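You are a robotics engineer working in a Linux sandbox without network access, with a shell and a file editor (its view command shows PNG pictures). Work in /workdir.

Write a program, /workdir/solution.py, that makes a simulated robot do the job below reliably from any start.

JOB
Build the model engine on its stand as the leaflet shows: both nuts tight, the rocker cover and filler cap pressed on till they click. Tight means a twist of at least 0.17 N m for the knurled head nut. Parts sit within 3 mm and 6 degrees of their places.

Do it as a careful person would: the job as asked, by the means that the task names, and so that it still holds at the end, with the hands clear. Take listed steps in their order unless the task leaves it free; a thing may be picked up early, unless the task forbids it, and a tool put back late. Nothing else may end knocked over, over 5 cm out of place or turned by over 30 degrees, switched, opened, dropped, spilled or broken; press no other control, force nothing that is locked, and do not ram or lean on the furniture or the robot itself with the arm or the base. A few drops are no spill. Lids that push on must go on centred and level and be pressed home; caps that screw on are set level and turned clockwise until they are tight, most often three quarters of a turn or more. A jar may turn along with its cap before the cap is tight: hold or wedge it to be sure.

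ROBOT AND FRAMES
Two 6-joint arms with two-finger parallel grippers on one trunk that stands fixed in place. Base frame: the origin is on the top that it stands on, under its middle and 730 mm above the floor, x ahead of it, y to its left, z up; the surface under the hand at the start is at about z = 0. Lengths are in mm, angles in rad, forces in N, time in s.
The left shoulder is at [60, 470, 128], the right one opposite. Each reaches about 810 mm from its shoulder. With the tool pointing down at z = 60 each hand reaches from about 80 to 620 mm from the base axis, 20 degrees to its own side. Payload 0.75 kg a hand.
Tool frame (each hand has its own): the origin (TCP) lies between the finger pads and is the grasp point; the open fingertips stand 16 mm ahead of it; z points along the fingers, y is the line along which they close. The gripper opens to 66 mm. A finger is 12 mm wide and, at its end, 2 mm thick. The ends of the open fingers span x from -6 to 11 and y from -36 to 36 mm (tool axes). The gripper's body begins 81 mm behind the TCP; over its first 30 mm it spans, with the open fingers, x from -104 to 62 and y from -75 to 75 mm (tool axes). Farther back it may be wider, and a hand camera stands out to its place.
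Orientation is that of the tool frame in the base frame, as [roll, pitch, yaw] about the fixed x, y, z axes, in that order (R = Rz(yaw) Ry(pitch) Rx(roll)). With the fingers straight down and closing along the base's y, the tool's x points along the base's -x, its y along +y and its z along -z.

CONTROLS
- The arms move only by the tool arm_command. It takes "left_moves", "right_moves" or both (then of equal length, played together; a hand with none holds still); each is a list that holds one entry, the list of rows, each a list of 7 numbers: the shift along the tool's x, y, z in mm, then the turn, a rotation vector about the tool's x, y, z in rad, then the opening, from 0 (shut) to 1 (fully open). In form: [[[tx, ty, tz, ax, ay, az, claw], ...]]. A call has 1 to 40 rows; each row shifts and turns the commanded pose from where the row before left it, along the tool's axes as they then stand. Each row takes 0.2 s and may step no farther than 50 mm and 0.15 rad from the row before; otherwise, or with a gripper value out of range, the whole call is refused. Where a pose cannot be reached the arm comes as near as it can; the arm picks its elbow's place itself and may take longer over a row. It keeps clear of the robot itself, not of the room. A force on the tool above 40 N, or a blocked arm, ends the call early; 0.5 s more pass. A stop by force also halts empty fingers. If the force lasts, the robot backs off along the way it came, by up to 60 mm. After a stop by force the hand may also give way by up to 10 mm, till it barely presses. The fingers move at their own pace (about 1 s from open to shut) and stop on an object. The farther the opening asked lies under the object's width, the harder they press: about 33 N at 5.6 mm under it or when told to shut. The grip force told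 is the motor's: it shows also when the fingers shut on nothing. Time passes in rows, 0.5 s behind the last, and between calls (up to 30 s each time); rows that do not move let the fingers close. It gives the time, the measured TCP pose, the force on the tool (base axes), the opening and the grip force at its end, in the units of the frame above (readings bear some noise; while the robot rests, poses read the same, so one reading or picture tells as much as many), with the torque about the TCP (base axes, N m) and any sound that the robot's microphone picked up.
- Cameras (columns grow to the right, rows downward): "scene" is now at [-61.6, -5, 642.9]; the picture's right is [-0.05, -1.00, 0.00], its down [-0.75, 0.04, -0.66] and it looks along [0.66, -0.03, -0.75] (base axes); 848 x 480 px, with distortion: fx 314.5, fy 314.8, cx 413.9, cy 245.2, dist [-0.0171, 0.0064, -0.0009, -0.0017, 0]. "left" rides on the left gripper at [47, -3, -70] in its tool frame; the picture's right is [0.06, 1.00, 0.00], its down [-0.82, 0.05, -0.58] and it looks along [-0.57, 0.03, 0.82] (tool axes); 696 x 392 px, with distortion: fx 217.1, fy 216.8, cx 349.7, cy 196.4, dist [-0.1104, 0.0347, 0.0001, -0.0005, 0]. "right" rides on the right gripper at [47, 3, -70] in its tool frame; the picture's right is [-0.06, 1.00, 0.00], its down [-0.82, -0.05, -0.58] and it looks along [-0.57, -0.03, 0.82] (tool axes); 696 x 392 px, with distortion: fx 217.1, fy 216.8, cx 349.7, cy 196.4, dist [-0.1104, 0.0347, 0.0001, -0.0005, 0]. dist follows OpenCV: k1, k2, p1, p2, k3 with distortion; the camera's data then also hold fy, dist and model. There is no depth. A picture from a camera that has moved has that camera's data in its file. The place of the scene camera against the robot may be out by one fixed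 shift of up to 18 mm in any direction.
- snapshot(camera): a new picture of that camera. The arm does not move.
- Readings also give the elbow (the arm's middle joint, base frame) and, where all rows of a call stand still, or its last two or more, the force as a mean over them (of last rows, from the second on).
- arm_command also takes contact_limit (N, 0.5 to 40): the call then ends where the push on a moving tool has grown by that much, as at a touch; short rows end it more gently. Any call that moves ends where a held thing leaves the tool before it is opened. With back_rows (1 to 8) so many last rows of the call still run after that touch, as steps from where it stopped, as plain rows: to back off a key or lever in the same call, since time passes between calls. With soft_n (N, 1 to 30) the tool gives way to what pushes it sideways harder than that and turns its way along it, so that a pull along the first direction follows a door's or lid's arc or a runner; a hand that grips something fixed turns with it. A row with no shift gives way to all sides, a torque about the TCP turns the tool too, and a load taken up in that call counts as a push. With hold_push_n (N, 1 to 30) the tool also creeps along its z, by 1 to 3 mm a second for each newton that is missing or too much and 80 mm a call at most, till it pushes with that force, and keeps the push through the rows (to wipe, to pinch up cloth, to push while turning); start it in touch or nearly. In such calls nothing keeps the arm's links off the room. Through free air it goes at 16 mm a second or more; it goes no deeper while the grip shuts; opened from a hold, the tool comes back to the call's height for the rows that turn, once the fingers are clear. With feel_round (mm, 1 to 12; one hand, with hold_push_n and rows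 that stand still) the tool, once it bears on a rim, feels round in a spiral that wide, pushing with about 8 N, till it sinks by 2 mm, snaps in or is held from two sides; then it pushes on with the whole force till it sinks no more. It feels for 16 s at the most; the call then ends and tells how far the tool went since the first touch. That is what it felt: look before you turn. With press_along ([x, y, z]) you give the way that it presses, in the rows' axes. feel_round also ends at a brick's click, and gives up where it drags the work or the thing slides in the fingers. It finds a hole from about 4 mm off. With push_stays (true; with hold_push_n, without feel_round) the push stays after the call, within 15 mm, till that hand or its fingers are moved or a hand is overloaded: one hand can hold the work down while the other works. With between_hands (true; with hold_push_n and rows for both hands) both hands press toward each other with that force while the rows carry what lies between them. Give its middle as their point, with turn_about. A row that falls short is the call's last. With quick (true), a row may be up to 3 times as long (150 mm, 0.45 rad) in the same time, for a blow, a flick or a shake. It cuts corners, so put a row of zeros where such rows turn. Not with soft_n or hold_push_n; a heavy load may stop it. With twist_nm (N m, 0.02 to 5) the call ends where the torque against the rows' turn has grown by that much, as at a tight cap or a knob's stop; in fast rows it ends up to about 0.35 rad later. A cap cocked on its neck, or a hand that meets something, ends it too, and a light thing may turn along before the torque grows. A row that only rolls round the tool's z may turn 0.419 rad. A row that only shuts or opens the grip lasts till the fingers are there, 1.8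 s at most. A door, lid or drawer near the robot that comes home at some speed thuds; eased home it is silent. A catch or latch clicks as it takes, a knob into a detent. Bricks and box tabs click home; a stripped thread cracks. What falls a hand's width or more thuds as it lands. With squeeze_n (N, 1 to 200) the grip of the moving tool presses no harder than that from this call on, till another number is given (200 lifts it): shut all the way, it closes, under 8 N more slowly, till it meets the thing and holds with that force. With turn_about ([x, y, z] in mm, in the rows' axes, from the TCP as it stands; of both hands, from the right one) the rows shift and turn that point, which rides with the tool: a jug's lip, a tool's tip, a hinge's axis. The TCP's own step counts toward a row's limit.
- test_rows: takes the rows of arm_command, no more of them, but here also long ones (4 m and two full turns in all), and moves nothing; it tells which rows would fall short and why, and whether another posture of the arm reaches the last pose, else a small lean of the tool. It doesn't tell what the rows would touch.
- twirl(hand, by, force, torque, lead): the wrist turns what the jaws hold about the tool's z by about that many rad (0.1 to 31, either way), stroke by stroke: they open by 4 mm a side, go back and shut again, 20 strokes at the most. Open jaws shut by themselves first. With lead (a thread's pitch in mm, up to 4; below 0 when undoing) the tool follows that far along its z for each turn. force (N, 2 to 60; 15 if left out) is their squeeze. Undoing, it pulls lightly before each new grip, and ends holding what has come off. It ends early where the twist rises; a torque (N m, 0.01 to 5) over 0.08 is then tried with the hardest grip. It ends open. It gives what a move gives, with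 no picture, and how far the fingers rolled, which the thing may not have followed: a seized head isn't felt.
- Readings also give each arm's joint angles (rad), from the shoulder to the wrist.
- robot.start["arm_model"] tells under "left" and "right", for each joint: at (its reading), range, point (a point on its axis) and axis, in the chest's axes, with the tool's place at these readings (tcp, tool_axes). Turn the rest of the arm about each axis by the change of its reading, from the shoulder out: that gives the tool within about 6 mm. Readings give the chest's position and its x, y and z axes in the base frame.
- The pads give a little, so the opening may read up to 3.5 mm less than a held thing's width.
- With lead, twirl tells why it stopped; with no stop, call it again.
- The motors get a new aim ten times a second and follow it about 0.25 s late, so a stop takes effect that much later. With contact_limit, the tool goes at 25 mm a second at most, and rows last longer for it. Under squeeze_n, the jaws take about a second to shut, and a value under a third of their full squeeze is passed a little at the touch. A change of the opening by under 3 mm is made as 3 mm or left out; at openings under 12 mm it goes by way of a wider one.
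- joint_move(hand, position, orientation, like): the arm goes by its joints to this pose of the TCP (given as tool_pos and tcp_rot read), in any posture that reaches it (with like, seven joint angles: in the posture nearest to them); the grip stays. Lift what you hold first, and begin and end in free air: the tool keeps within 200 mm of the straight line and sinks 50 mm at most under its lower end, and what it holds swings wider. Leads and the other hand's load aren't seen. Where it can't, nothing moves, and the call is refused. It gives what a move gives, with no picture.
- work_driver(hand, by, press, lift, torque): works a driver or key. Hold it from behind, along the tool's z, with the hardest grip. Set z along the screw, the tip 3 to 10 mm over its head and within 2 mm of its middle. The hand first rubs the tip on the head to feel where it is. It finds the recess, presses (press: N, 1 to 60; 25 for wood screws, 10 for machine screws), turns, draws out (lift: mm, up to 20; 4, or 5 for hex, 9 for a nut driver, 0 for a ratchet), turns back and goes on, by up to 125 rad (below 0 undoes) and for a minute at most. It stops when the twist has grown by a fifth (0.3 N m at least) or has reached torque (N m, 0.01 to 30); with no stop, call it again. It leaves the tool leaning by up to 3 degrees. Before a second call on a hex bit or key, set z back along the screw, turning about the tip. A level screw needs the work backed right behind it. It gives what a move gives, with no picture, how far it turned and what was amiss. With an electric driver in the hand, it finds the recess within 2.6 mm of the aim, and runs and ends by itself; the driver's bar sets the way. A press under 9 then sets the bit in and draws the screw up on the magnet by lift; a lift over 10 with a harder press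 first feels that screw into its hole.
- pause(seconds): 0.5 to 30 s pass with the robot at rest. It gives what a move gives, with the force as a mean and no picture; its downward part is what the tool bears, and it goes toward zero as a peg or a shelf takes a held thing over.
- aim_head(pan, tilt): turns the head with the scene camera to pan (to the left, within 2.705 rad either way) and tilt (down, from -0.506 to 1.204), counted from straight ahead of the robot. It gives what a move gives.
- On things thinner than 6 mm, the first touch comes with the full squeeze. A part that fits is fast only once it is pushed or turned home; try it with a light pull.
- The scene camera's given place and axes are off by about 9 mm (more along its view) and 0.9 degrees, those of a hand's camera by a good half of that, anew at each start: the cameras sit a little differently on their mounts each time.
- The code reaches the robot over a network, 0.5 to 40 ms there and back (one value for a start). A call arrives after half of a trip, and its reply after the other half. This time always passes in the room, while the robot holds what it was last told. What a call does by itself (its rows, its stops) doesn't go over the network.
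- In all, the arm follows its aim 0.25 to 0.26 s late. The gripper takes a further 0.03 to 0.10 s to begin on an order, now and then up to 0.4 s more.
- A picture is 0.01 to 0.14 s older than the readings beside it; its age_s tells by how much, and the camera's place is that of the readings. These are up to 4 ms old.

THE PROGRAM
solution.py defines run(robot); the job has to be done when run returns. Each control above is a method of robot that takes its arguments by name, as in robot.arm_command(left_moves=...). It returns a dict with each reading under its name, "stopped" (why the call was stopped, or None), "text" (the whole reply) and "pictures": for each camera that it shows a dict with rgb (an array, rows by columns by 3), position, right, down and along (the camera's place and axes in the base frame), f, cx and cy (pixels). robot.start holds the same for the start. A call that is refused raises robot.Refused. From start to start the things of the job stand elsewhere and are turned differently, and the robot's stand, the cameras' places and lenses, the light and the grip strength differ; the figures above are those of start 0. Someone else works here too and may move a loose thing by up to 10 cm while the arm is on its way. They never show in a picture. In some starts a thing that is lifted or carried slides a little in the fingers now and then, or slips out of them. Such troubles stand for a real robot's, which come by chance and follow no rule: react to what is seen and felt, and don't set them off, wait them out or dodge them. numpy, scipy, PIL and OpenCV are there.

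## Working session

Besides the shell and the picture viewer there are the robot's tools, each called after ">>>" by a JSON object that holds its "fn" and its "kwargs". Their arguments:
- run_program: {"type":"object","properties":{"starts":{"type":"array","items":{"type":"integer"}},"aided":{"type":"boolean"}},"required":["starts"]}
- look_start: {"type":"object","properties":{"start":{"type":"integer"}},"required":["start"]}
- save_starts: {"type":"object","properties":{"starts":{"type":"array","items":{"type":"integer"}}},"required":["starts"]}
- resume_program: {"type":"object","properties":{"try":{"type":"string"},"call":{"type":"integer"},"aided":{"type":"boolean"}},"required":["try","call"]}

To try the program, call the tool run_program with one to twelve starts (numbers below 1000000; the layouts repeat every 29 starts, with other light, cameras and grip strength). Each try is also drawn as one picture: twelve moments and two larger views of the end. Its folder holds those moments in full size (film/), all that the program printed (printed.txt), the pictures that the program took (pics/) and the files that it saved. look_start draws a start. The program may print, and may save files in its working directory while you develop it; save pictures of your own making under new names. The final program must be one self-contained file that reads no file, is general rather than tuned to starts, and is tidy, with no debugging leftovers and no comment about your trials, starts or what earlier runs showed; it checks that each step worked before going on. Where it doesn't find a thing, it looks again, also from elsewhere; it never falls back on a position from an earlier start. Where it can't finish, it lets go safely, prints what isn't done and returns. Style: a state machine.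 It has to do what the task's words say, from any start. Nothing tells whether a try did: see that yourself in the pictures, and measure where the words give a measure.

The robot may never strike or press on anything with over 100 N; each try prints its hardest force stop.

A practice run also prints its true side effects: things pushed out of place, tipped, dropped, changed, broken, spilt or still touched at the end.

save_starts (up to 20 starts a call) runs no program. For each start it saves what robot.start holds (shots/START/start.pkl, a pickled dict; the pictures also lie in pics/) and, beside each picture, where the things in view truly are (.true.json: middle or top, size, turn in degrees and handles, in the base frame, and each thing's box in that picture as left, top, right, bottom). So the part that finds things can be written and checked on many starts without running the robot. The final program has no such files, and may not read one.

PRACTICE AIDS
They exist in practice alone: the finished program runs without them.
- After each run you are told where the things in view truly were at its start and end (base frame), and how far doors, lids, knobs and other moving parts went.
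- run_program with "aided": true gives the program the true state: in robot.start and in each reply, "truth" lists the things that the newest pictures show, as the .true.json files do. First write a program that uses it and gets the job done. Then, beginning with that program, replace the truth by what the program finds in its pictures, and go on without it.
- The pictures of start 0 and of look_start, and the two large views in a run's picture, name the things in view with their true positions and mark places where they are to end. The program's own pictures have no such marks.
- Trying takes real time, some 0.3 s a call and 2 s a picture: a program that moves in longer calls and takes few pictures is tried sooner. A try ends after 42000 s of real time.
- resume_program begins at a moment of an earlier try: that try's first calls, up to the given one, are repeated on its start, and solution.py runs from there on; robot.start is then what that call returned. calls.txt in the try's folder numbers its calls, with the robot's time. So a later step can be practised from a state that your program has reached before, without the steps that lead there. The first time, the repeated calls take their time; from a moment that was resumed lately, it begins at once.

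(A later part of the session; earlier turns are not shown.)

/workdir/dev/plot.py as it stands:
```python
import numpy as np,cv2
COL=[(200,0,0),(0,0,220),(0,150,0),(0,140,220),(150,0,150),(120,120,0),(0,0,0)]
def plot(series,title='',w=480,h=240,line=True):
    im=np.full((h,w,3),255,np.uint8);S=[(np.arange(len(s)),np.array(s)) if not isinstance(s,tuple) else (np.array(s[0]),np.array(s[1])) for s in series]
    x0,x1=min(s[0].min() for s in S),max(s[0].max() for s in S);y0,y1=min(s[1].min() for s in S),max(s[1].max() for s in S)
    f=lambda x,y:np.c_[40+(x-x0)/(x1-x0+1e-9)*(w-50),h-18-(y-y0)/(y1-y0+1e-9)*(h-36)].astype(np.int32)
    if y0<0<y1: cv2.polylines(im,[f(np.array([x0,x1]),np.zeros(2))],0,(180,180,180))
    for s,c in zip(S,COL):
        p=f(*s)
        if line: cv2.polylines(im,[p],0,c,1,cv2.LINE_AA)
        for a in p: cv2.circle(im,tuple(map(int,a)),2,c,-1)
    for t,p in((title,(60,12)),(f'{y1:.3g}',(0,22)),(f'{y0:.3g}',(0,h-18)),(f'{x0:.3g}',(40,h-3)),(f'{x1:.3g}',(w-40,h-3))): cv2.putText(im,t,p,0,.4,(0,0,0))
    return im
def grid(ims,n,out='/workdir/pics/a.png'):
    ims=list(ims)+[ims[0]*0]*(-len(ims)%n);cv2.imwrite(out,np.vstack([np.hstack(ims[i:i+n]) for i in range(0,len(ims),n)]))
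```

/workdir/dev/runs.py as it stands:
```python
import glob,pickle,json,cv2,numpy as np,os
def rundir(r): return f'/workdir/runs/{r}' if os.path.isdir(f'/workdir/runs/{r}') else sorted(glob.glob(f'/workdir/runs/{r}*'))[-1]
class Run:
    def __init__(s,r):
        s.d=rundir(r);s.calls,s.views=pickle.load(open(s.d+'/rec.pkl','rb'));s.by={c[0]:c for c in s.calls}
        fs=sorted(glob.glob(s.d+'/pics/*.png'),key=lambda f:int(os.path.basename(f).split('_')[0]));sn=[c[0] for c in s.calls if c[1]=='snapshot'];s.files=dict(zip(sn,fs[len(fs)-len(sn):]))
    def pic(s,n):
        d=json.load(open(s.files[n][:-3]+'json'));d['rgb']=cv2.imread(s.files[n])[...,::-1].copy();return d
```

```bash
cd /workdir && cut -c1-210 runs/017_start26/log.txt | head -230
```

```text
== [0] t=0 real=0 SURVEY radiator 
  ADOPT stand 0.65 True me [364.2 -42.8  39. ] z9.0 y-89.6 T0.1 | true [362.0, -39.0, 70.0] [9.0, 130.0] y-90.0 T0
  ADOPT block 0.87 True me [465.   92.8  30. ] z9.0 y87.6 T0.1 | true [463.0, 96.0, 30.0] [9.0, 51.0] y86.0 T0
  ADOPT gasket 0.89 True me [393.7 161.7  18.7] z18.0 y90.5 T0.0 | true [392.0, 165.0, 19.0] [18.0, 20.0] y-90.0 T0
  ADOPT head 0.80 True me [ 465.4 -255.5   22.5] z9.0 y-89.3 T0.0 | true [461.0, -252.0, 28.0] [9.0, 47.0] y-90.0 T0
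  ADOPT rocker cover 0.93 True me [ 221.5 -349.4   17.1] z8.6 y132.2 T0.4 | true [216.0, -343.0, 21.0] [9.0, 33.0] y-48.0 T0
  ADOPT radiator 0.59 True me [454.  281.4  54. ] z9.0 y91.7 T0.0 | true [452.0, 283.0, 54.0] [9.0, 99.0] y-90.0 T0
== [4] t=4 real=19 CALIBRATE radiator 
  [6] look l block:224,0.94,1.1 stand:244,0.73,1.6 gasket:196,0.82,1.7
  [8] look l block:273,0.91,0.9 stand:21,0.71,1.4 diator:70,0.67,1.3 gasket:211,0.93,1.6
  [10] look l stand:334,0.74,1.3
  [12] look l stand:313,0.71,0.8 block:165,0.92,1.0
  [15] look l stand:405,0.77,0.5 gasket:17,0.98,1.0
  [18] look r head:281,0.82,0.5
  [20] look r head:283,0.82,1.2
  [22] look r stand:346,0.74,1.6
  [24] look r stand:311,0.66,0.7 head:83,0.78,0.9
  [27] look r stand:286,0.69,0.6
== [27] t=67 real=59 SEARCH radiator 
  [29] look s board:281,0.81,0.4 stand:408,0.77,0.4 diator:136,0.56,0.5 block:272,0.89,0.5 gasket:224,0.89,0.3 head:302,0.83,0.3  cover:120,0.93,0.4
  inspect [245.8 266.2  14. ]
  [31] look l board:67,0.70,1.0 gasket:224,0.86,1.3
   sight [('piston', 0, 0.6)]
  ADOPT piston 0.60 True me [236.9 259.9  20.9] z8.9 y4.4 T0.0 | true [243.0, 259.0, 21.0] [9.0, 33.0] y-155.0 T0
  inspect [471.9 233.2  14. ]
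  [33] look l board:130,0.73,2.2 diator:39,0.91,2.7 block:262,0.93,1.4 gasket:63,0.84,2.0
   sight [('piston', 0, 0.72)]
  ADOPT piston 0.72 True me [456.1 226.6  20.9] z8.9 y0.3 T0.0 | true [462.0, 225.0, 21.0] [9.0, 33.0] y145.0 T0
  inspect [507.5 301.   14. ]
  [35] look l board:51,0.92,0.5 diator:87,0.71,1.5
   sight [('piston', 0, 0.61), ('piston', 180, 0.24)]
  ADOPT piston 0.61 True me [501.4 302.4  21. ] z9.0 y0.3 T0.0 | true [507.0, 300.0, 21.0] [9.0, 33.0] y-83.0 T0
  inspect [214.2 174.1  14. ]
  [37] look l board:114,0.81,1.0 diator:48,0.57,3.2 gasket:22,0.97,1.4
  inspect [304.1 186.5  14. ]
  [39] look l board:98,0.69,0.6 diator:65,0.67,1.3 block:260,0.86,1.0 gasket:160,0.91,0.7
   sight [('piston', 0, 0.7)]
  ADOPT piston 0.70 True me [296.6 182.6  21. ] z9.0 y-0.1 T0.0 | true [303.0, 182.0, 21.0] [9.0, 33.0] y-160.0 T0
  inspect [524.  167.1  14. ]
  [41] look l board:29,0.98,0.4 stand:63,0.52,1.1 block:235,0.89,1.4 gasket:18,0.98,0.8
   sight [('air cleaner', 90, 0.19), ('air cleaner', 90, 0.18), ('air cleaner', 90, 0.18), ('air cleaner', 90, 0.11)]
  [43] look l board:93,0.83,0.5 block:173,0.89,1.2 gasket:144,0.88,1.3
   sight [('exhaust stack', 90, 0.22), ('exhaust stack', 90, 0.2), ('air cleaner', 90, 0.18), ('air cleaner', 90, 0.15)]
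  [45] look l board:48,0.92,0.4 block:126,0.88,0.6 gasket:164,0.87,0.3
   sight [('air cleaner', 90, 0.23), ('exhaust stack', 90, 0.21), ('air cleaner', 90, 0.19), ('exhaust stack', 180, 0.18)]
  inspect [279.9 146.2  14. ]
  [47] look l board:90,0.68,0.2 diator:52,0.56,1.8 block:122,0.88,0.9 gasket:123,0.92,1.3
   sight [('oil filter', 0, 0.72), ('oil filter', 180, 0.34)]
  ADOPT oil filter 0.72 True me [288.  151.5  26. ] z9.0 y0.3 T0.0 | true [295.0, 151.0, 26.0] [9.0, 43.0] y38.0 T0
  inspect [258.4 114.3  14. ]
  [49] look l board:99,0.73,0.3 stand:349,0.82,1.1 block:16,0.89,1.0 gasket:124,0.92,1.0
   sight [('nut', 0, 0.76), ('nut', 180, 0.36), ('filler cap', 0, 0.23)]
  ADOPT nut 0.76 True me [253.9 116.7  16.1] z9.1 y2.1 T0.0 | true [260.0, 116.0, 16.0] [9.0, 23.0] y-149.0 T0
  inspect [246.9   6.2  14. ]
  [51] look l board:76,0.83,0.5 stand:269,0.78,1.6 block:69,0.89,0.5 gasket:80,0.92,0.5
   sight [('nut', 0, 0.78), ('nut', 90, 0.4), ('nut', 180, 0.39), ('nut', 90, 0.35)]
  ADOPT nut 0.78 True me [242.4   3.8  16.1] z9.1 y-0.1 T0.0 | true [248.0, 3.0, 16.0] [9.0, 23.0] y-48.0 T0
  inspect [ 271.9 -215.7   14. ]
  [54] look r board:70,0.52,0.6 stand:282,0.72,1.0
   sight [('air cleaner', 0, 0.67), ('exhaust stack', 0, 0.22), ('exhaust stack', 180, 0.11), ('exhaust stack', 90, 0.08)]
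  ADOPT air cleaner 0.67 True me [ 266.6 -225.    18. ] z9.0 y0.0 T0.0 | true [271.0, -227.0, 18.0] [9.0, 27.0] y59.0 T0
  inspect [ 370.  -235.2   14. ]
  [56] look r board:75,0.30,2.0! stand:28,0.83,0.8 head:152,0.74,1.1
   sight [('filler cap', 0, 0.92), ('filler cap', 90, 0.41), ('filler cap', 90, 0.34), ('filler cap', 90, 0.34)]
  ADOPT filler cap 0.92 True me [ 368.2 -236.4   16.1] z9.1 y-0.4 T0.0 | true [373.0, -238.0, 16.0] [9.0, 23.0] y26.0 T0
  inspect [ 466.9 -450.8   14. ]
  [58] look r board:28,0.81,0.6 head:144,0.79,1.0
  inspect [ 441.1 -409.8   14. ]
  [60] look r board:41,0.80,0.3 head:89,0.59,0.7
   sight [('exhaust stack', 0, 0.54), ('exhaust stack', 180, 0.1)]
  [62] look r board:47,0.91,0.9 head:57,0.63,1.5
   sight [('exhaust stack', 0, 0.6), ('exhaust stack', 0, 0.27), ('exhaust stack', 180, 0.16), ('exhaust stack', 180, 0.04)]
  ADOPT exhaust stack 0.60 True me [ 429.1 -427.7   31.1] z1.1 y-1.1 T1.1 | true [437.0, -425.0, 39.0] [9.0, 69.0] y-2.0 T0
== [62] t=148 real=133 CHOOSE radiator 
== [62] t=148 real=134 PICK radiator me [445.2 284.7  54. ] z9.0 y90.5 T0.2 | true [452.0, 283.0, 54.0] [9.0, 99.0] y-90.0 T0
   move radiator left cost 0.6 mounts True lean [0, 0] goal [355.6  50.8  24.7] T0
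  [65] look l diator:128,0.70,3.4 gasket:189,0.88,0.5
  [67] look l diator:128,0.73,3.0 block:262,0.87,1.1 gasket:183,0.90,0.5
  [69] look l diator:128,0.67,3.1 block:262,0.86,1.0 gasket:174,0.91,0.6
  [72] look l diator:107,0.71,1.3 block:262,0.85,0.4 gasket:126,0.88,0.9
  [74] look l diator:107,0.83,0.7 block:262,0.85,0.4 gasket:109,0.90,0.8
== [74] t=166 real=150 INSERT radiator me [446.3 283.3  87.3] z42.3 y90.5 T0.6 | true [453.0, 282.0, 88.0] [43.0, 134.0] y-90.0 T0
  [76] look l diator:107,0.80,0.4 stand:223,0.70,0.2 block:201,0.94,0.7 gasket:56,0.96,0.8
  [78] look l diator:107,0.77,0.4 stand:234,0.68,0.1 block:195,0.93,0.6 gasket:52,0.97,0.6
  [80] look l diator:107,0.74,0.2 stand:239,0.63,0.2 block:189,0.91,0.4 gasket:50,0.96,0.5
   align [-0.  -1.2 -0. ] 0.1 3.7
  [82] look l diator:107,0.74,0.5 stand:226,0.59,0.3 block:194,0.91,1.0 gasket:52,0.97,0.4
   align [ 0.7  1.2 -0. ] -0.3 0.9
  [84] look l diator:107,0.79,0.2 stand:243,0.62,0.2 block:194,0.91,0.6 gasket:51,0.97,0.5
   align [ 1.3 -0.  -0. ] 0.2 2.4
  [86] look l diator:107,0.81,0.2 stand:246,0.63,0.2 block:193,0.92,0.5 gasket:51,0.97,0.5
   align [-1.  -0.1  0. ] 0.1 2.2
   peck -9.4 [-0.5  0.   0. ] [ 0.1 -0.7  1.4]
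   down -1.9 [-0.4 -0.1  0. ] [ 0.9 -2.8  3.9]
   press 6 -1.9 [-0.4 -0.2  0. ] [ 0.9 -1.2  5.1]
  [90] look l diator:91,0.80,0.4 stand:253,0.66,0.2 block:185,0.89,0.6 gasket:49,0.97,0.3
== [91] t=184 real=180 CHECK radiator me [355.5  50.7  70.1] z25.1 y90.2 T0.1 | true [362.0, 50.0, 70.0] [25.0, 115.0] y-90.0 T0
  [93] look l stand:325,0.68,0.3 diator:96,0.82,2.8 block:197,0.93,1.0 gasket:52,0.97,0.7
   seated True [ 0.  -0.1 -0.3  0.   0.1]
== [93] t=186 real=184 CHOOSE oil filter 
== [93] t=186 real=184 PICK oil filter me [287.7 150.2  26. ] z9.0 y0.3 T0.0 | true [295.0, 151.0, 26.0] [9.0, 43.0] y38.0 T0
   move oil filter left cost 1.9 mounts True lean [20, 20] goal [313.5   5.2  25. ] T0
  [95] look l filter:24,0.79,0.9 stand:135,0.83,1.7 diator:29,0.64,1.8 block:114,0.90,0.9 gasket:161,0.92,0.4
  [97] look l filter:21,0.90,0.8 stand:122,0.86,0.4 diator:17,0.76,1.8 block:102,0.79,1.5 gasket:161,0.93,0.5
  [99] look l filter:34,0.66,0.9 stand:83,0.88,0.5 block:51,0.71,0.8 gasket:151,0.93,1.2
  [102] look l filter:24,0.72,1.4 stand:40,0.88,1.1 block:47,0.85,0.7 gasket:167,0.92,1.3
  [104] look l filter:26,0.78,0.9 stand:102,0.85,0.5 block:144,0.88,0.7 gasket:171,0.92,0.4
== [104] t=196 real=196 INSERT oil filter me [287.6 150.8  60.1] z43.1 y0.1 T1.0 | true [294.0, 150.0, 61.0] [44.0, 78.0] y38.0 T1
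  [106] look l filter:25,0.79,1.1 stand:209,0.74,0.3 diator:67,0.80,2.1 gasket:146,0.94,0.6
  [108] look l filter:28,0.74,0.7 stand:166,0.75,0.3 diator:52,0.86,2.0 gasket:59,0.92,0.5
  [110] look l filter:26,0.70,0.5 stand:149,0.69,0.4 diator:50,0.82,2.2 gasket:32,0.96,0.7
   align [-0.9  1.  -0. ] 0.0 2.4
  [112] look l filter:28,0.76,0.8 stand:146,0.66,0.2 diator:51,0.83,1.6 gasket:31,0.95,0.9
   align [ 1.1 -1.3  0. ] 0.0 3.8
  [114] look l filter:28,0.79,0.6 stand:146,0.74,0.2 diator:51,0.82,1.2 gasket:31,0.93,0.5
   align [ 0.9 -0.3  0. ] 0.0 2.8
   peck -2.5 [ 1.2 -0.5  0. ] [-1.4  1.7  8.5]
  [117] look l filter:20,0.78,0.2 stand:166,0.69,0.2 diator:53,0.83,0.6 gasket:54,0.94,0.4
  [119] look l stand:145,0.75,0.1 diator:51,0.83,1.2 gasket:31,0.95,0.3
   align [ 0.8  0.1 -0. ] 0.0 3.5
   peck -8.8 [ 0.6  0.8 -0. ] [ 0.8 -0.8  0.7]
   down 0.0 [ 1.2  0.7 -0. ] [-1.3 -1.3  6.8]
   press 6 -0.1 [ 1.2  0.6 -0. ] [ 0.2 -2.6  6.3]
  [123] look l filter:24,0.62,0.8 stand:123,0.70,0.2 diator:42,0.86,0.7
== [124] t=220 real=227 CHECK oil filter me [313.9   4.8  42.1] z25.1 y-89.4 T0.1 | true [321.0, 5.0, 42.0] [25.0, 60.0] y-52.0 T2
  [126] look l stand:208,0.70,0.5 filter:30,0.71,0.3 diator:69,0.83,1.0 gasket:133,0.94,0.1
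   seated True [0.  0.1 0.  0.  0. ]
== [126] t=222 real=229 CHOOSE block 
== [126] t=222 real=229 PICK block me [456.8  97.1  29.9] z8.9 y86.6 T0.2 | true [463.0, 96.0, 30.0] [9.0, 51.0] y86.0 T0
   move block left cost 2.2 mounts True lean [20, 20] goal [356.4 -46.7  53.1] T0
  [129] look l block:224,0.90,0.4 stand:102,0.79,0.6 diator:93,0.63,2.5 gasket:125,0.92,0.9
  [131] look l block:224,0.86,0.5 stand:79,0.72,0.7 diator:46,0.64,2.4 gasket:94,0.96,0.8
  [133] look l block:215,0.81,0.6 stand:62,0.81,1.8 diator:32,0.75,2.7 gasket:85,0.95,1.2
  [136] look l block:191,0.77,1.2 stand:58,0.77,1.8 diator:27,0.80,3.2 gasket:38,0.98,2.7
  [138] look l block:191,0.71,0.3 stand:84,0.80,0.7 diator:53,0.76,3.7 gasket:39,0.95,0.7
== [138] t=241 real=246 INSERT block me [454.7  98.8  62.6] z41.6 y86.3 T0.6 | true [461.0, 98.0, 62.0] [40.0, 84.0] y86.0 T1
  [140] look l block:191,0.78,0.4
  [141] look s stand:322,0.73,0.6 diator:96,0.74,0.9 gasket:224,0.89,0.1 head:302,0.85,0.4  cover:120,0.94,0.3
  [143] look l block:191,0.77,0.2
  [145] look l block:191,0.80,0.3 stand:51,0.61,0.3
  [147] look l block:191,0.77,0.1 stand:22,0.60,0.0
  [150] look l block:191,0.78,0.3
  [151] look s block:136,0.89,0.6 stand:316,0.71,0.5 diator:98,0.70,0.7 gasket:224,0.90,0.0 head:302,0.85,0.3  cover:120,0.94,0.3
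  [153] look l block:191,0.78,0.2
   align [-0.2  0.2 -0. ] 0.1 3.0
   peck -4.0 [-0.1  1.1 -0. ] [ 6.  -8.7  0.5]
  [156] look l block:191,0.78,0.1
  [158] look l block:191,0.78,0.1
   align [-1.9  0.4 -0. ] -0.0 4.1
  [160] look l block:191,0.78,0.2
   align [ 3.9  0.4 -0. ] 0.4 9.1
  [162] look l block:191,0.77,0.1
   align [-1.9 -0.8  0. ] -0.2 3.2
  [164] look l block:191,0.78,0.1
   align [-0.4 -0.6  0. ] 0.1 6.2
   peck 0.9 [-0.4 -0.6  0. ] [ 4.8 -4.7  0.6]
  [167] look l block:191,0.77,0.1
  [169] look l block:191,0.77,0.1
   align [ 0.3 -1.3  0. ] -0.0 5.8
   peck 1.1 [ 0.4 -0.6  0. ] [ 4.5 -6.   3.3]
  [172] look l block:191,0.76,0.2
  [174] look l block:191,0.76,0.2
   align [ 0.1  1.5 -0. ] -0.1 4.3
   peck -3.1 [ 0.9  0.4 -0. ] [ 4.4 -7.4  1.2]
  [177] look l block:191,0.76,0.1
  [179] look l block:191,0.77,0.1
   align [-1.1  1.1 -0. ] 0.1 5.2
  [181] look l block:191,0.76,0.1
   align [-3.1 -1.4  0. ] 0.1 3.6
  [183] look l block:191,0.77,0.1
   align [-2.6 -1.4  0. ] -0.6 4.8
  [185] look l block:191,0.76,0.1
   align [-0.7  0.9 -0. ] 0.2 4.6
  [187] look l block:191,0.77,0.1
   align [-0.8  1.2 -0. ] 0.1 2.3
  [189] look l block:191,0.76,0.1
   align [-2.5 -0.7  0. ] 0.1 5.2
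   peck 2.3 [-3.1 -1.3  0. ] [ 4.2 -5.6  1.8]
  [192] look l block:191,0.76,0.2
  [194] look l block:191,0.76,0.1
   align [ 0.9 -0.4  0. ] -0.3 4.9
  [196] look l block:191,0.76,0.1
   align [ 2.4 -0.5  0. ] 0.2 4.8
  [198] look l block:191,0.77,0.1
   align [ 1.8  0.9 -0. ] -0.2 3.4
   peck -10.0 [ 0.5  1.1 -0. ] [ 0.4 -1.  -2.3]
   down 0.3 [ 0.6  0.2 -0. ] [-0.2  1.   0.7]
   press 6 -0.1 [ 0.6 -0.1  0. ] [ 4.9 -4.8  6.5]
  [208] look l block:176,0.76,1.6 stand:69,0.68,0.7 diator:28,0.88,1.1 gasket:18,0.97,0.3
== [209] t=309 real=356 CHECK block me [355.8 -46.1  74. ] z53.0 y90.2 T0.3 | true [362.0, -47.0, 74.0] [53.0, 95.0] y89.0 T0
  [211] look l stand:124,0.66,0.6 block:203,0.91,1.2 diator:71,0.76,0.7
   seated True [ 0.  -0.   0.   0.3 -0. ]
== [211] t=311 real=357 CHOOSE piston 
== [211] t=311 real=358 PICK piston me [236.5 258.4  20.9] z8.9 y4.1 T0.0 | true [243.0, 259.0, 21.0] [9.0, 33.0] y-155.0 T0
   move piston left cost 2.4 mounts True lean [30, 30] goal [355.6 -83.9  85.1] T0
  [213] look l piston:76,0.67,0.7 gasket:140,0.91,1.5
  [215] look l piston:77,0.59,1.1 gasket:89,0.86,0.9
  [217] look l piston:76,0.63,1.2 gasket:47,0.85,1.1
  [220] look l piston:52,0.63,1.0 gasket:62,0.87,0.8
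  [222] look l piston:52,0.82,0.4 gasket:134,0.89,0.4
== [222] t=326 real=370 INSERT piston me [237.4 258.8  58.4] z46.4 y4.6 T0.5 | true [244.0, 259.0, 57.0] [45.0, 70.0] y-155.0 T1
  [224] look l piston:52,0.77,0.7 stand:21,0.86,0.5 block:112,0.88,0.9
  [226] look l piston:52,0.82,0.6 stand:23,0.91,0.3 block:105,0.80,0.7
  [228] look l piston:52,0.82,1.0 stand:26,0.85,0.7 block:98,0.79,0.7
   align [ 1.  -0.1 -0. ] 0.0 2.2
  [230] look l piston:52,0.84,0.4 stand:29,0.78,0.7 block:96,0.81,1.1
   align [-1.1 -0.7  0. ] -0.0 1.3
  [232] look l piston:52,0.86,0.4 stand:30,0.81,1.0 block:97,0.83,0.5
   align [-1.5 -0.3  0. ] -0.0 0.8
  [234] look l piston:52,0.84,0.3 stand:30,0.85,0.8 block:90,0.80,0.6
   align [-0.4  1.4  0. ] -0.0 0.5
  [236] look l piston:52,0.85,0.7 stand:29,0.81,0.6 block:97,0.81,1.5
   align [ 0.5  0.1 -0. ] 0.0 2.6
   peck -3.2 [ 0.6 -0.6 -0. ] [-0.6  1.7  4.7]
  [239] look l piston:52,0.78,0.4 stand:21,0.88,0.1 block:104,0.17,0.5!
  [241] look l piston:52,0.79,0.4 stand:30,0.79,0.6 block:96,0.65,4.0
   align [ 0.4 -0.4 -0. ] -0.0 -1.4
   peck -5.5 [ 1.5 -1.6 -0. ] [-1.4  2.6  2. ]
   down 2.1 [ 1.5 -1.7 -0. ] [-2.1  4.8 10.2]
  [257] look l piston:41,0.83,0.4 stand:32,0.81,0.8 block:100,0.69,2.3
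== [258] t=361 real=455 PUSH piston me [355.7 -84.8  75.3] z63.3 y14.9 T0.3 | true [363.0, -86.0, 98.0] [86.0, 111.0] y-146.0 T1
   pushed 10.0 [-1.2  2.2 11.9]
   pushed 9.9 [ 1.1 -0.5 14. ]
Setback: the piston stuck in its bore
== [266] t=372 real=484 RECOVER piston me [355.7 -84.8  75.3] z63.3 y89.7 T0.3 | true [363.0, -86.0, 98.0] [86.0, 111.0] y-146.0 T1
== [268] t=375 real=492 PUSH piston me [355.7 -84.8  75.3] z63.3 y89.7 T0.3 | true [363.0, -86.0, 98.0] [86.0, 111.0] y-146.0 T1
   pushed 10.3 [ 0.   1.5 11.1]
   pushed 10.1 [ 2.2 -3.6 13.9]
Setback: the piston stuck in its bore
== [276] t=386 real=512 RECOVER piston me [355.7 -84.8  75.3] z63.3 y89.7 T0.3 | true [363.0, -86.0, 98.0] [86.0, 111.0] y-146.0 T1
```

```bash
cd /workdir && grep -n "CHOOSE" runs/017_start14/log.txt | head -1; awk '/CHOOSE/{f=1} f' runs/017_start14/log.txt | cut -c1-210 | head -50
```

```text
82:== [74] t=170 real=147 CHOOSE radiator 
== [74] t=170 real=147 CHOOSE radiator 
== [74] t=170 real=150 PICK radiator me [399.  -17.6  38.9] z8.9 y-98.4 T0.1 | true [404.0, -19.0, 70.0] [9.0, 130.0] y-99.0 T0
   move stand right cost 2.7 mounts False lean [10, 10] goal [370.1  -9.5   9. ] T0
  [76] look r stand:248,0.69,0.8 head:280,0.74,0.9
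  [78] look r stand:210,0.66,0.6 head:269,0.71,0.5
  [80] look r stand:171,0.62,0.4 head:189,0.75,0.5
  [83] look r stand:134,0.57,0.6 head:103,0.82,0.7
  [85] look r stand:130,0.61,1.0 head:147,0.79,0.7
== [85] t=186 real=168 SET_DOWN radiator me [395.5 -21.   43.8] z13.9 y-98.0 T1.0 | true [401.0, -23.0, 74.0] [11.0, 137.0] y-99.0 T1
  [86] arm_command stopped in row 7 (right hand): the held thing left the tool; the commanded pose is now the measured one {}
Setback: stopped in row 7 (right hand): the held thing left the tool; the commanded pose is now the measured one
== [86] t=188 real=170 RECOVER radiator me [374.5  -2.2  56.5] z26.4 y-98.8 T0.5 | true [401.0, -23.0, 74.0] [11.0, 137.0] y-99.0 T1
== [90] t=194 real=174 SEARCH radiator me [374.5  -2.2  56.5] z26.4 y-98.8 T0.5 | true [401.0, -23.0, 74.0] [11.0, 137.0] y-99.0 T1
  [92] look s board:271,0.96,0.4 diator:136,0.56,0.6 block:292,0.84,0.2 gasket:224,0.87,0.2 head:302,0.84,0.3  cover:120,0.90,0.6
  inspect [392.3  80.6  13.9]
  [94] look l board:64,0.79,0.4 block:170,0.90,1.2 gasket:125,0.95,1.4
   sight [('stand', 0, 0.1), ('stand', 0, 0.09), ('stand', 0, 0.07), ('stand', 0, 0.06)]
  [96] look l board:39,0.85,0.4 diator:34,0.79,1.1 block:207,0.84,2.2 gasket:92,0.94,0.7
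  inspect [378.4  64.6  13.9]
  [98] look l board:89,0.79,0.7 block:165,0.86,0.9 gasket:107,0.94,1.0
   sight [('stand', 0, 0.12), ('stand', 0, 0.11), ('stand', 0, 0.1), ('stand', 0, 0.09)]
Setback: the arm fell short
== [99] t=222 real=216 RECOVER radiator me [374.6  -2.2  56.4] z26.4 y-98.8 T0.5 | true [398.0, -19.0, 70.0] [9.0, 130.0] y-102.0 T0
== [102] t=226 real=224 SEARCH radiator me [374.6  -2.2  56.4] z26.4 y-98.8 T0.5 | true [398.0, -19.0, 70.0] [9.0, 130.0] y-102.0 T0
  [105] look s board:270,0.95,0.5 diator:136,0.54,0.5 block:292,0.83,0.2 gasket:224,0.88,0.2 head:302,0.82,0.2  cover:120,0.92,0.5
  inspect [396.3  78.6  13.9]
  [107] look l board:63,0.84,0.7 block:170,0.91,1.3 gasket:128,0.94,0.9
   sight [('stand', 0, 0.1), ('stand', 0, 0.07), ('stand', 0, 0.07), ('stand', 0, 0.04)]
  [109] look l board:39,0.86,0.4 diator:33,0.77,0.8 block:229,0.84,2.1 gasket:87,0.92,0.8
  inspect [458.4  60.9  13.9]
  [111] look l board:48,0.96,0.3 block:158,0.92,0.9 gasket:17,0.97,1.0
   sight [('stand', 0, 0.14), ('stand', 0, 0.09), ('stand', 0, 0.09), ('stand', 0, 0.08)]
Setback: the arm fell short
== [113] t=259 real=269 RECOVER radiator me [374.6  -2.2  56.4] z26.3 y-98.8 T0.4 | true [409.0, -29.0, 71.0] [9.0, 133.0] y-105.0 T2
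== [117] t=264 real=278 SEARCH radiator me [374.6  -2.2  56.4] z26.3 y-98.8 T0.4 | true [409.0, -29.0, 71.0] [9.0, 133.0] y-105.0 T2
  [119] look s board:270,0.95,0.3 diator:136,0.56,0.5 block:292,0.83,0.2 gasket:224,0.87,0.1 head:302,0.85,0.1  cover:120,0.90,0.5
  inspect [416.4  72.7  13.9]
  [121] look l board:54,0.85,0.4 block:176,0.88,0.6 gasket:86,0.92,1.0
   sight [('stand', 0, 0.13), ('stand', 0, 0.1), ('stand', 0, 0.09), ('stand', 0, 0.06)]
  [123] look l board:86,0.88,1.1 diator:27,0.71,1.7 block:248,0.88,1.2 gasket:81,0.90,1.0
  inspect [382.3  84.5  13.9]
  [125] look l board:92,0.80,0.8 block:154,0.92,1.3 gasket:139,0.93,1.0
   sight [('stand', 0, 0.13), ('stand', 0, 0.09), ('stand', 0, 0.08), ('stand', 0, 0.07)]
  [127] look l board:38,0.85,0.4 diator:30,0.74,0.7 block:170,0.83,1.6 gasket:109,0.95,0.4
   sight [('stand', 0, 0.11), ('stand', 0, 0.08), ('stand', 0, 0.08), ('stand', 0, 0.07)]
  [130] look r board:37,0.91,0.8 block:292,0.80,1.1 gasket:201,0.86,1.2
   sight [('stand', 0, 0.11), ('stand', 0, 0.1), ('stand', 0, 0.09), ('stand', 0, 0.09)]
  inspect [474.4  68.9  13.9]
Setback: the arm fell short
== [131] t=308 real=344 RECOVER radiator me [374.7  -2.1  56.4] z26.3 y-98.8 T0.4 | true [424.0, -23.0, 70.0] [9.0, 130.0] y-91.0 T0
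```

```bash
cd /workdir && cat dev/tab.py; python3 dev/tab.py 017_start26 236-266 2>&1 | cut -c1-200
```

```text
import json,glob,sys
for s in list(range(32))+[58,59]:
    T={}
    for c in ['scene','left','right']:
        try: d=json.load(open(f'shots/{s}/pics/000_{c}.true.json'))
        except: continue
        for t in d['things']:
            T[(t['name'],tuple(t['centre']))]=t
    print('==',s,len(T))
    o=[]
    for (n,c),t in sorted(T.items()):
        n=n.replace('model ','').split()
        n=n[-1] if n[-1] not in('core',) else n[0]
        o.append(f"{n}({c[0]:.0f},{c[1]:.0f},{c[2]:.0f}"+(f" y{t['yaw']:.0f}" if n in('stand','block','gasket','head','cover','radiator') or t['tilt'] else '')+(f" T{t['tilt']}" if t['tilt'] else '')+")")
    print(' '.join(o))
== 0 16
stand(251,-35,70 y23) nut(214,-359,16) nut(317,-192,16) cleaner(488,-399,18) head(439,-264,28 y-90) block(455,153,30 y-90) stack(334,-250,39) cap(253,-299,16) gasket(370,153,19 y-90) filter(199,209,26
== 1 16
stand(362,-39,70 y-90) nut(242,-359,16) nut(380,-359,16) cleaner(353,-255,18) head(461,-252,28 y-90) block(477,165,30 y-90) stack(335,-387,39) cap(500,-445,7) gasket(392,165,19 y-90) filter(288,197,26
== 2 16
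stand(261,-163,69 y-6 T1) nut(336,-281,16) nut(396,-458,7 y-106 T180) cleaner(295,-361,18) head(461,-252,28 y-90) block(477,165,30 y-90) stack(387,-274,39) cap(470,-378,16) gasket(392,165,19 y-90) fil
== 3 16
stand(369,9,70 y-172) nut(374,-169,16) nut(432,-418,16) cleaner(271,-395,18) head(454,-257,28 y-90) block(469,160,30 y-90) stack(257,-315,39) cap(211,-40,16) gasket(384,160,19 y-90) filter(379,352,17)
== 4 16
stand(352,-36,70 y-89) nut(204,80,16) nut(225,2,16) cleaner(425,-430,16 y118 T25) head(453,-248,28 y-89) block(462,103,30 y-102) stack(296,-247,39) cap(358,-244,16) gasket(380,168,19 y-89) filter(206,
== 5 16
stand(259,-91,69 y-170 T1) nut(247,140,16) nut(517,-371,16) cleaner(265,-386,18) head(461,-252,28 y-90) block(433,-74,30 y77) stack(382,-416,39) cap(223,-332,16) gasket(392,165,19 y-90) filter(302,279
== 6 16
stand(334,-77,70 y-161) nut(270,-232,16) nut(418,-409,16) cleaner(353,-308,18) head(461,-252,28 y-90) block(477,165,30 y-90) stack(222,-313,39) cap(252,-396,16) gasket(392,165,19 y-90) filter(228,214,
== 7 16
stand(376,-32,70 y-179) board(362,-47,12) nut(299,-288,16) nut(304,-403,16) cleaner(333,-349,18) head(461,-252,28 y-90) block(471,182,30 y83) stack(269,-127,39) cap(231,-71,16) gasket(392,165,19 y-90)
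== 8 16
stand(362,-39,70 y-90) nut(347,-220,16) nut(407,-351,16) cleaner(236,-68,18) head(461,-252,28 y-90) block(467,125,30 y85) stack(248,-338,39) cap(455,-360,16) gasket(392,165,19 y-90) filter(549,289,10 
== 9 16
stand(362,-39,70 y-90) nut(225,21,16) nut(487,-416,16) cleaner(365,-426,18) head(461,-252,28 y-90) block(477,165,30 y-90) stack(415,-423,39) cap(275,-63,16) gasket(392,165,19 y-90) filter(291,211,26) 
== 10 16
stand(405,-30,70 y95) nut(246,-344,16) nut(277,-113,16) cleaner(259,-400,18) head(461,-252,28 y-90) block(477,165,30 y-90) stack(335,-375,39) cap(310,-271,16) gasket(392,165,19 y-90) filter(315,267,26
== 11 16
stand(390,-51,70 y-69) nut(204,-37,16) nut(269,-119,16) cleaner(295,-397,18) head(461,-252,28 y-90) block(477,165,30 y-90) stack(315,-210,39) cap(345,-298,16) gasket(392,165,19 y-90) filter(217,199,26
== 12 16
stand(362,-39,70 y-90) nut(209,-73,16) nut(274,44,16) cleaner(361,-433,16 y13 T25) head(461,-252,28 y-90) block(477,165,30 y-90) stack(305,-350,39) cap(286,-408,16) gasket(392,165,19 y-90) filter(254,
== 13 16
stand(207,-33,68 y-168 T1) nut(258,-389,16) nut(426,-406,16) cleaner(499,-370,18) head(446,-251,28 y-91) block(472,165,30 y-91) stack(298,-344,39) cap(292,-170,16) gasket(387,167,19 y-91) filter(370,7
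== 14 16
stand(404,-19,70 y-99) nut(487,-351,16) nut(506,-446,7) cleaner(354,-332,18) head(456,-240,28 y-90) block(473,177,30 y-90) stack(230,-310,39) cap(232,-13,16) gasket(388,177,19 y-90) filter(248,286,26)
== 15 16
stand(356,-42,70 y-90) nut(224,-41,16) nut(261,-83,16) cleaner(462,-383,18) head(455,-255,28 y-90) block(471,162,30 y-90) stack(370,-303,39) cap(327,-308,16) gasket(386,162,19 y-90) filter(538,352,17)
== 16 16
stand(404,-28,70 y-84) nut(332,-176,16) nut(371,-220,16) cleaner(428,-446,14 y-90 T14) head(461,-252,28 y-90) block(477,165,30 y-90) stack(287,-419,39) cap(248,-6,16) gasket(392,165,19 y-90) filter(52
== 17 16
stand(346,-30,70 y-92) nut(199,-303,16) nut(429,-375,16) cleaner(310,-360,18) head(438,-246,28 y-92) block(468,170,30 y-92) stack(349,-417,39) cap(311,-267,16) gasket(383,173,19 y-92) filter(243,73,26
== 18 16
stand(357,-45,70 y3) nut(281,-206,16) nut(345,-181,16) cleaner(328,-331,18) head(444,-247,28 y-90) block(462,170,30 y-90) stack(501,-355,39) cap(436,-376,16) gasket(377,170,19 y-90) filter(210,170,26)
== 19 16
stand(343,-35,70 y-90) nut(198,59,16) nut(267,-352,16) cleaner(332,-419,18) head(440,-249,28 y-90) block(460,181,30 y-94) stack(437,-401,39) cap(212,-313,16) gasket(374,168,19 y-90) filter(199,231,26)
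== 20 16
stand(379,-39,70 y56) nut(353,-277,16) nut(366,-405,16) cleaner(441,-407,18) head(461,-252,28 y-90) block(477,165,30 y-90) stack(171,-297,9 y-92 T90) cap(214,-62,16) gasket(392,165,19 y-90) filter(416
== 21 16
stand(362,-35,70 y53) nut(222,-366,16) nut(343,-404,16) cleaner(508,-354,18) head(461,-252,28 y-90) block(477,165,30 y-90) stack(282,-368,39) cap(382,-318,16) gasket(392,165,19 y-90) filter(203,2,26) 
== 22 16
stand(280,-39,70 y-22) nut(189,-314,10 y-69 T54) nut(284,-280,16) cleaner(505,-368,18) head(455,-256,28 y-88) block(458,161,30 y-88) stack(350,-277,39) cap(300,-351,16) gasket(373,159,19 y-88) filter(
== 23 16
stand(288,-28,70 y17) board(362,-47,12) nut(269,-141,16) nut(470,-400,16) cleaner(214,-343,18) head(461,-252,28 y-90) block(477,165,30 y-90) stack(383,-252,39) cap(490,-359,16) gasket(392,165,19 y-90)
== 24 16
stand(300,-32,70 y128) nut(311,-247,16) nut(424,-352,16) cleaner(228,-331,18) head(461,-252,28 y-90) block(475,137,30 y94) stack(333,-376,39) cap(405,-437,10 y-4 T38) gasket(392,165,19 y-90) filter(20
== 25 16
stand(349,-21,70 y-91) nut(243,-346,16) nut(299,-444,7) cleaner(301,-319,18) head(443,-237,28 y-91) block(470,180,30 y-91) stack(429,-330,39) cap(309,-375,16) gasket(385,182,19 y-91) filter(334,334,26
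== 26 16
stand(362,-39,70 y-90) board(362,-47,12) nut(248,3,16) nut(260,116,16) cleaner(271,-227,18) head(461,-252,28 y-90) block(463,96,30 y86) stack(437,-425,39) cap(373,-238,16) gasket(392,165,19 y-90) filt
== 27 16
stand(352,-41,70 y-91) nut(230,-391,16) nut(394,-428,16) cleaner(248,-34,18) head(449,-255,28 y-91) block(469,162,30 y-91) stack(498,-386,39) cap(230,18,16) gasket(384,163,19 y-91) filter(258,63,26) p
== 28 16
stand(266,-49,70 y56) nut(301,-406,16) nut(352,-361,16) cleaner(488,-399,18) head(456,-260,28 y-89) block(462,157,30 y-89) stack(300,-286,39) cap(394,-429,16) gasket(377,155,19 y-89) filter(234,182,26
== 29 16
stand(251,-35,70 y23) nut(214,-359,16) nut(317,-192,16) cleaner(488,-399,18) head(439,-264,28 y-90) block(455,153,30 y-90) stack(334,-250,39) cap(253,-299,16) gasket(370,153,19 y-90) filter(199,209,26
== 30 16
stand(362,-39,70 y-90) nut(242,-359,16) nut(380,-359,16) cleaner(353,-255,18) head(461,-252,28 y-90) block(477,165,30 y-90) stack(335,-387,39) cap(500,-445,7) gasket(392,165,19 y-90) filter(288,197,26
== 31 16
stand(261,-163,69 y-6 T1) nut(336,-281,16) nut(396,-458,7 y-106 T180) cleaner(295,-361,18) head(461,-252,28 y-90) block(477,165,30 y-90) stack(387,-274,39) cap(470,-378,16) gasket(392,165,19 y-90) fil
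== 58 16
stand(251,-35,70 y23) nut(214,-359,16) nut(317,-192,16) cleaner(488,-399,18) head(439,-264,28 y-90) block(455,153,30 y-90) stack(334,-250,39) cap(253,-299,16) gasket(370,153,19 y-90) filter(199,209,26
== 59 16
stand(362,-39,70 y-90) nut(242,-359,16) nut(380,-359,16) cleaner(353,-255,18) head(461,-252,28 y-90) block(477,165,30 y-90) stack(335,-387,39) cap(500,-445,7) gasket(392,165,19 y-90) filter(288,197,26
```

```bash
cd /workdir && python3 dev/ov.py 017_start26 140 145 153 236 239 257 -z 0.75 -c 3; ls runs/017_start26/film
```

```text
00_0s.png
01_37s.png
02_62s.png
03_83s.png
04_113s.png
05_139s.png
06_178s.png
07_214s.png
08_252s.png
09_318s.png
10_374s.png
11_449s.png
```

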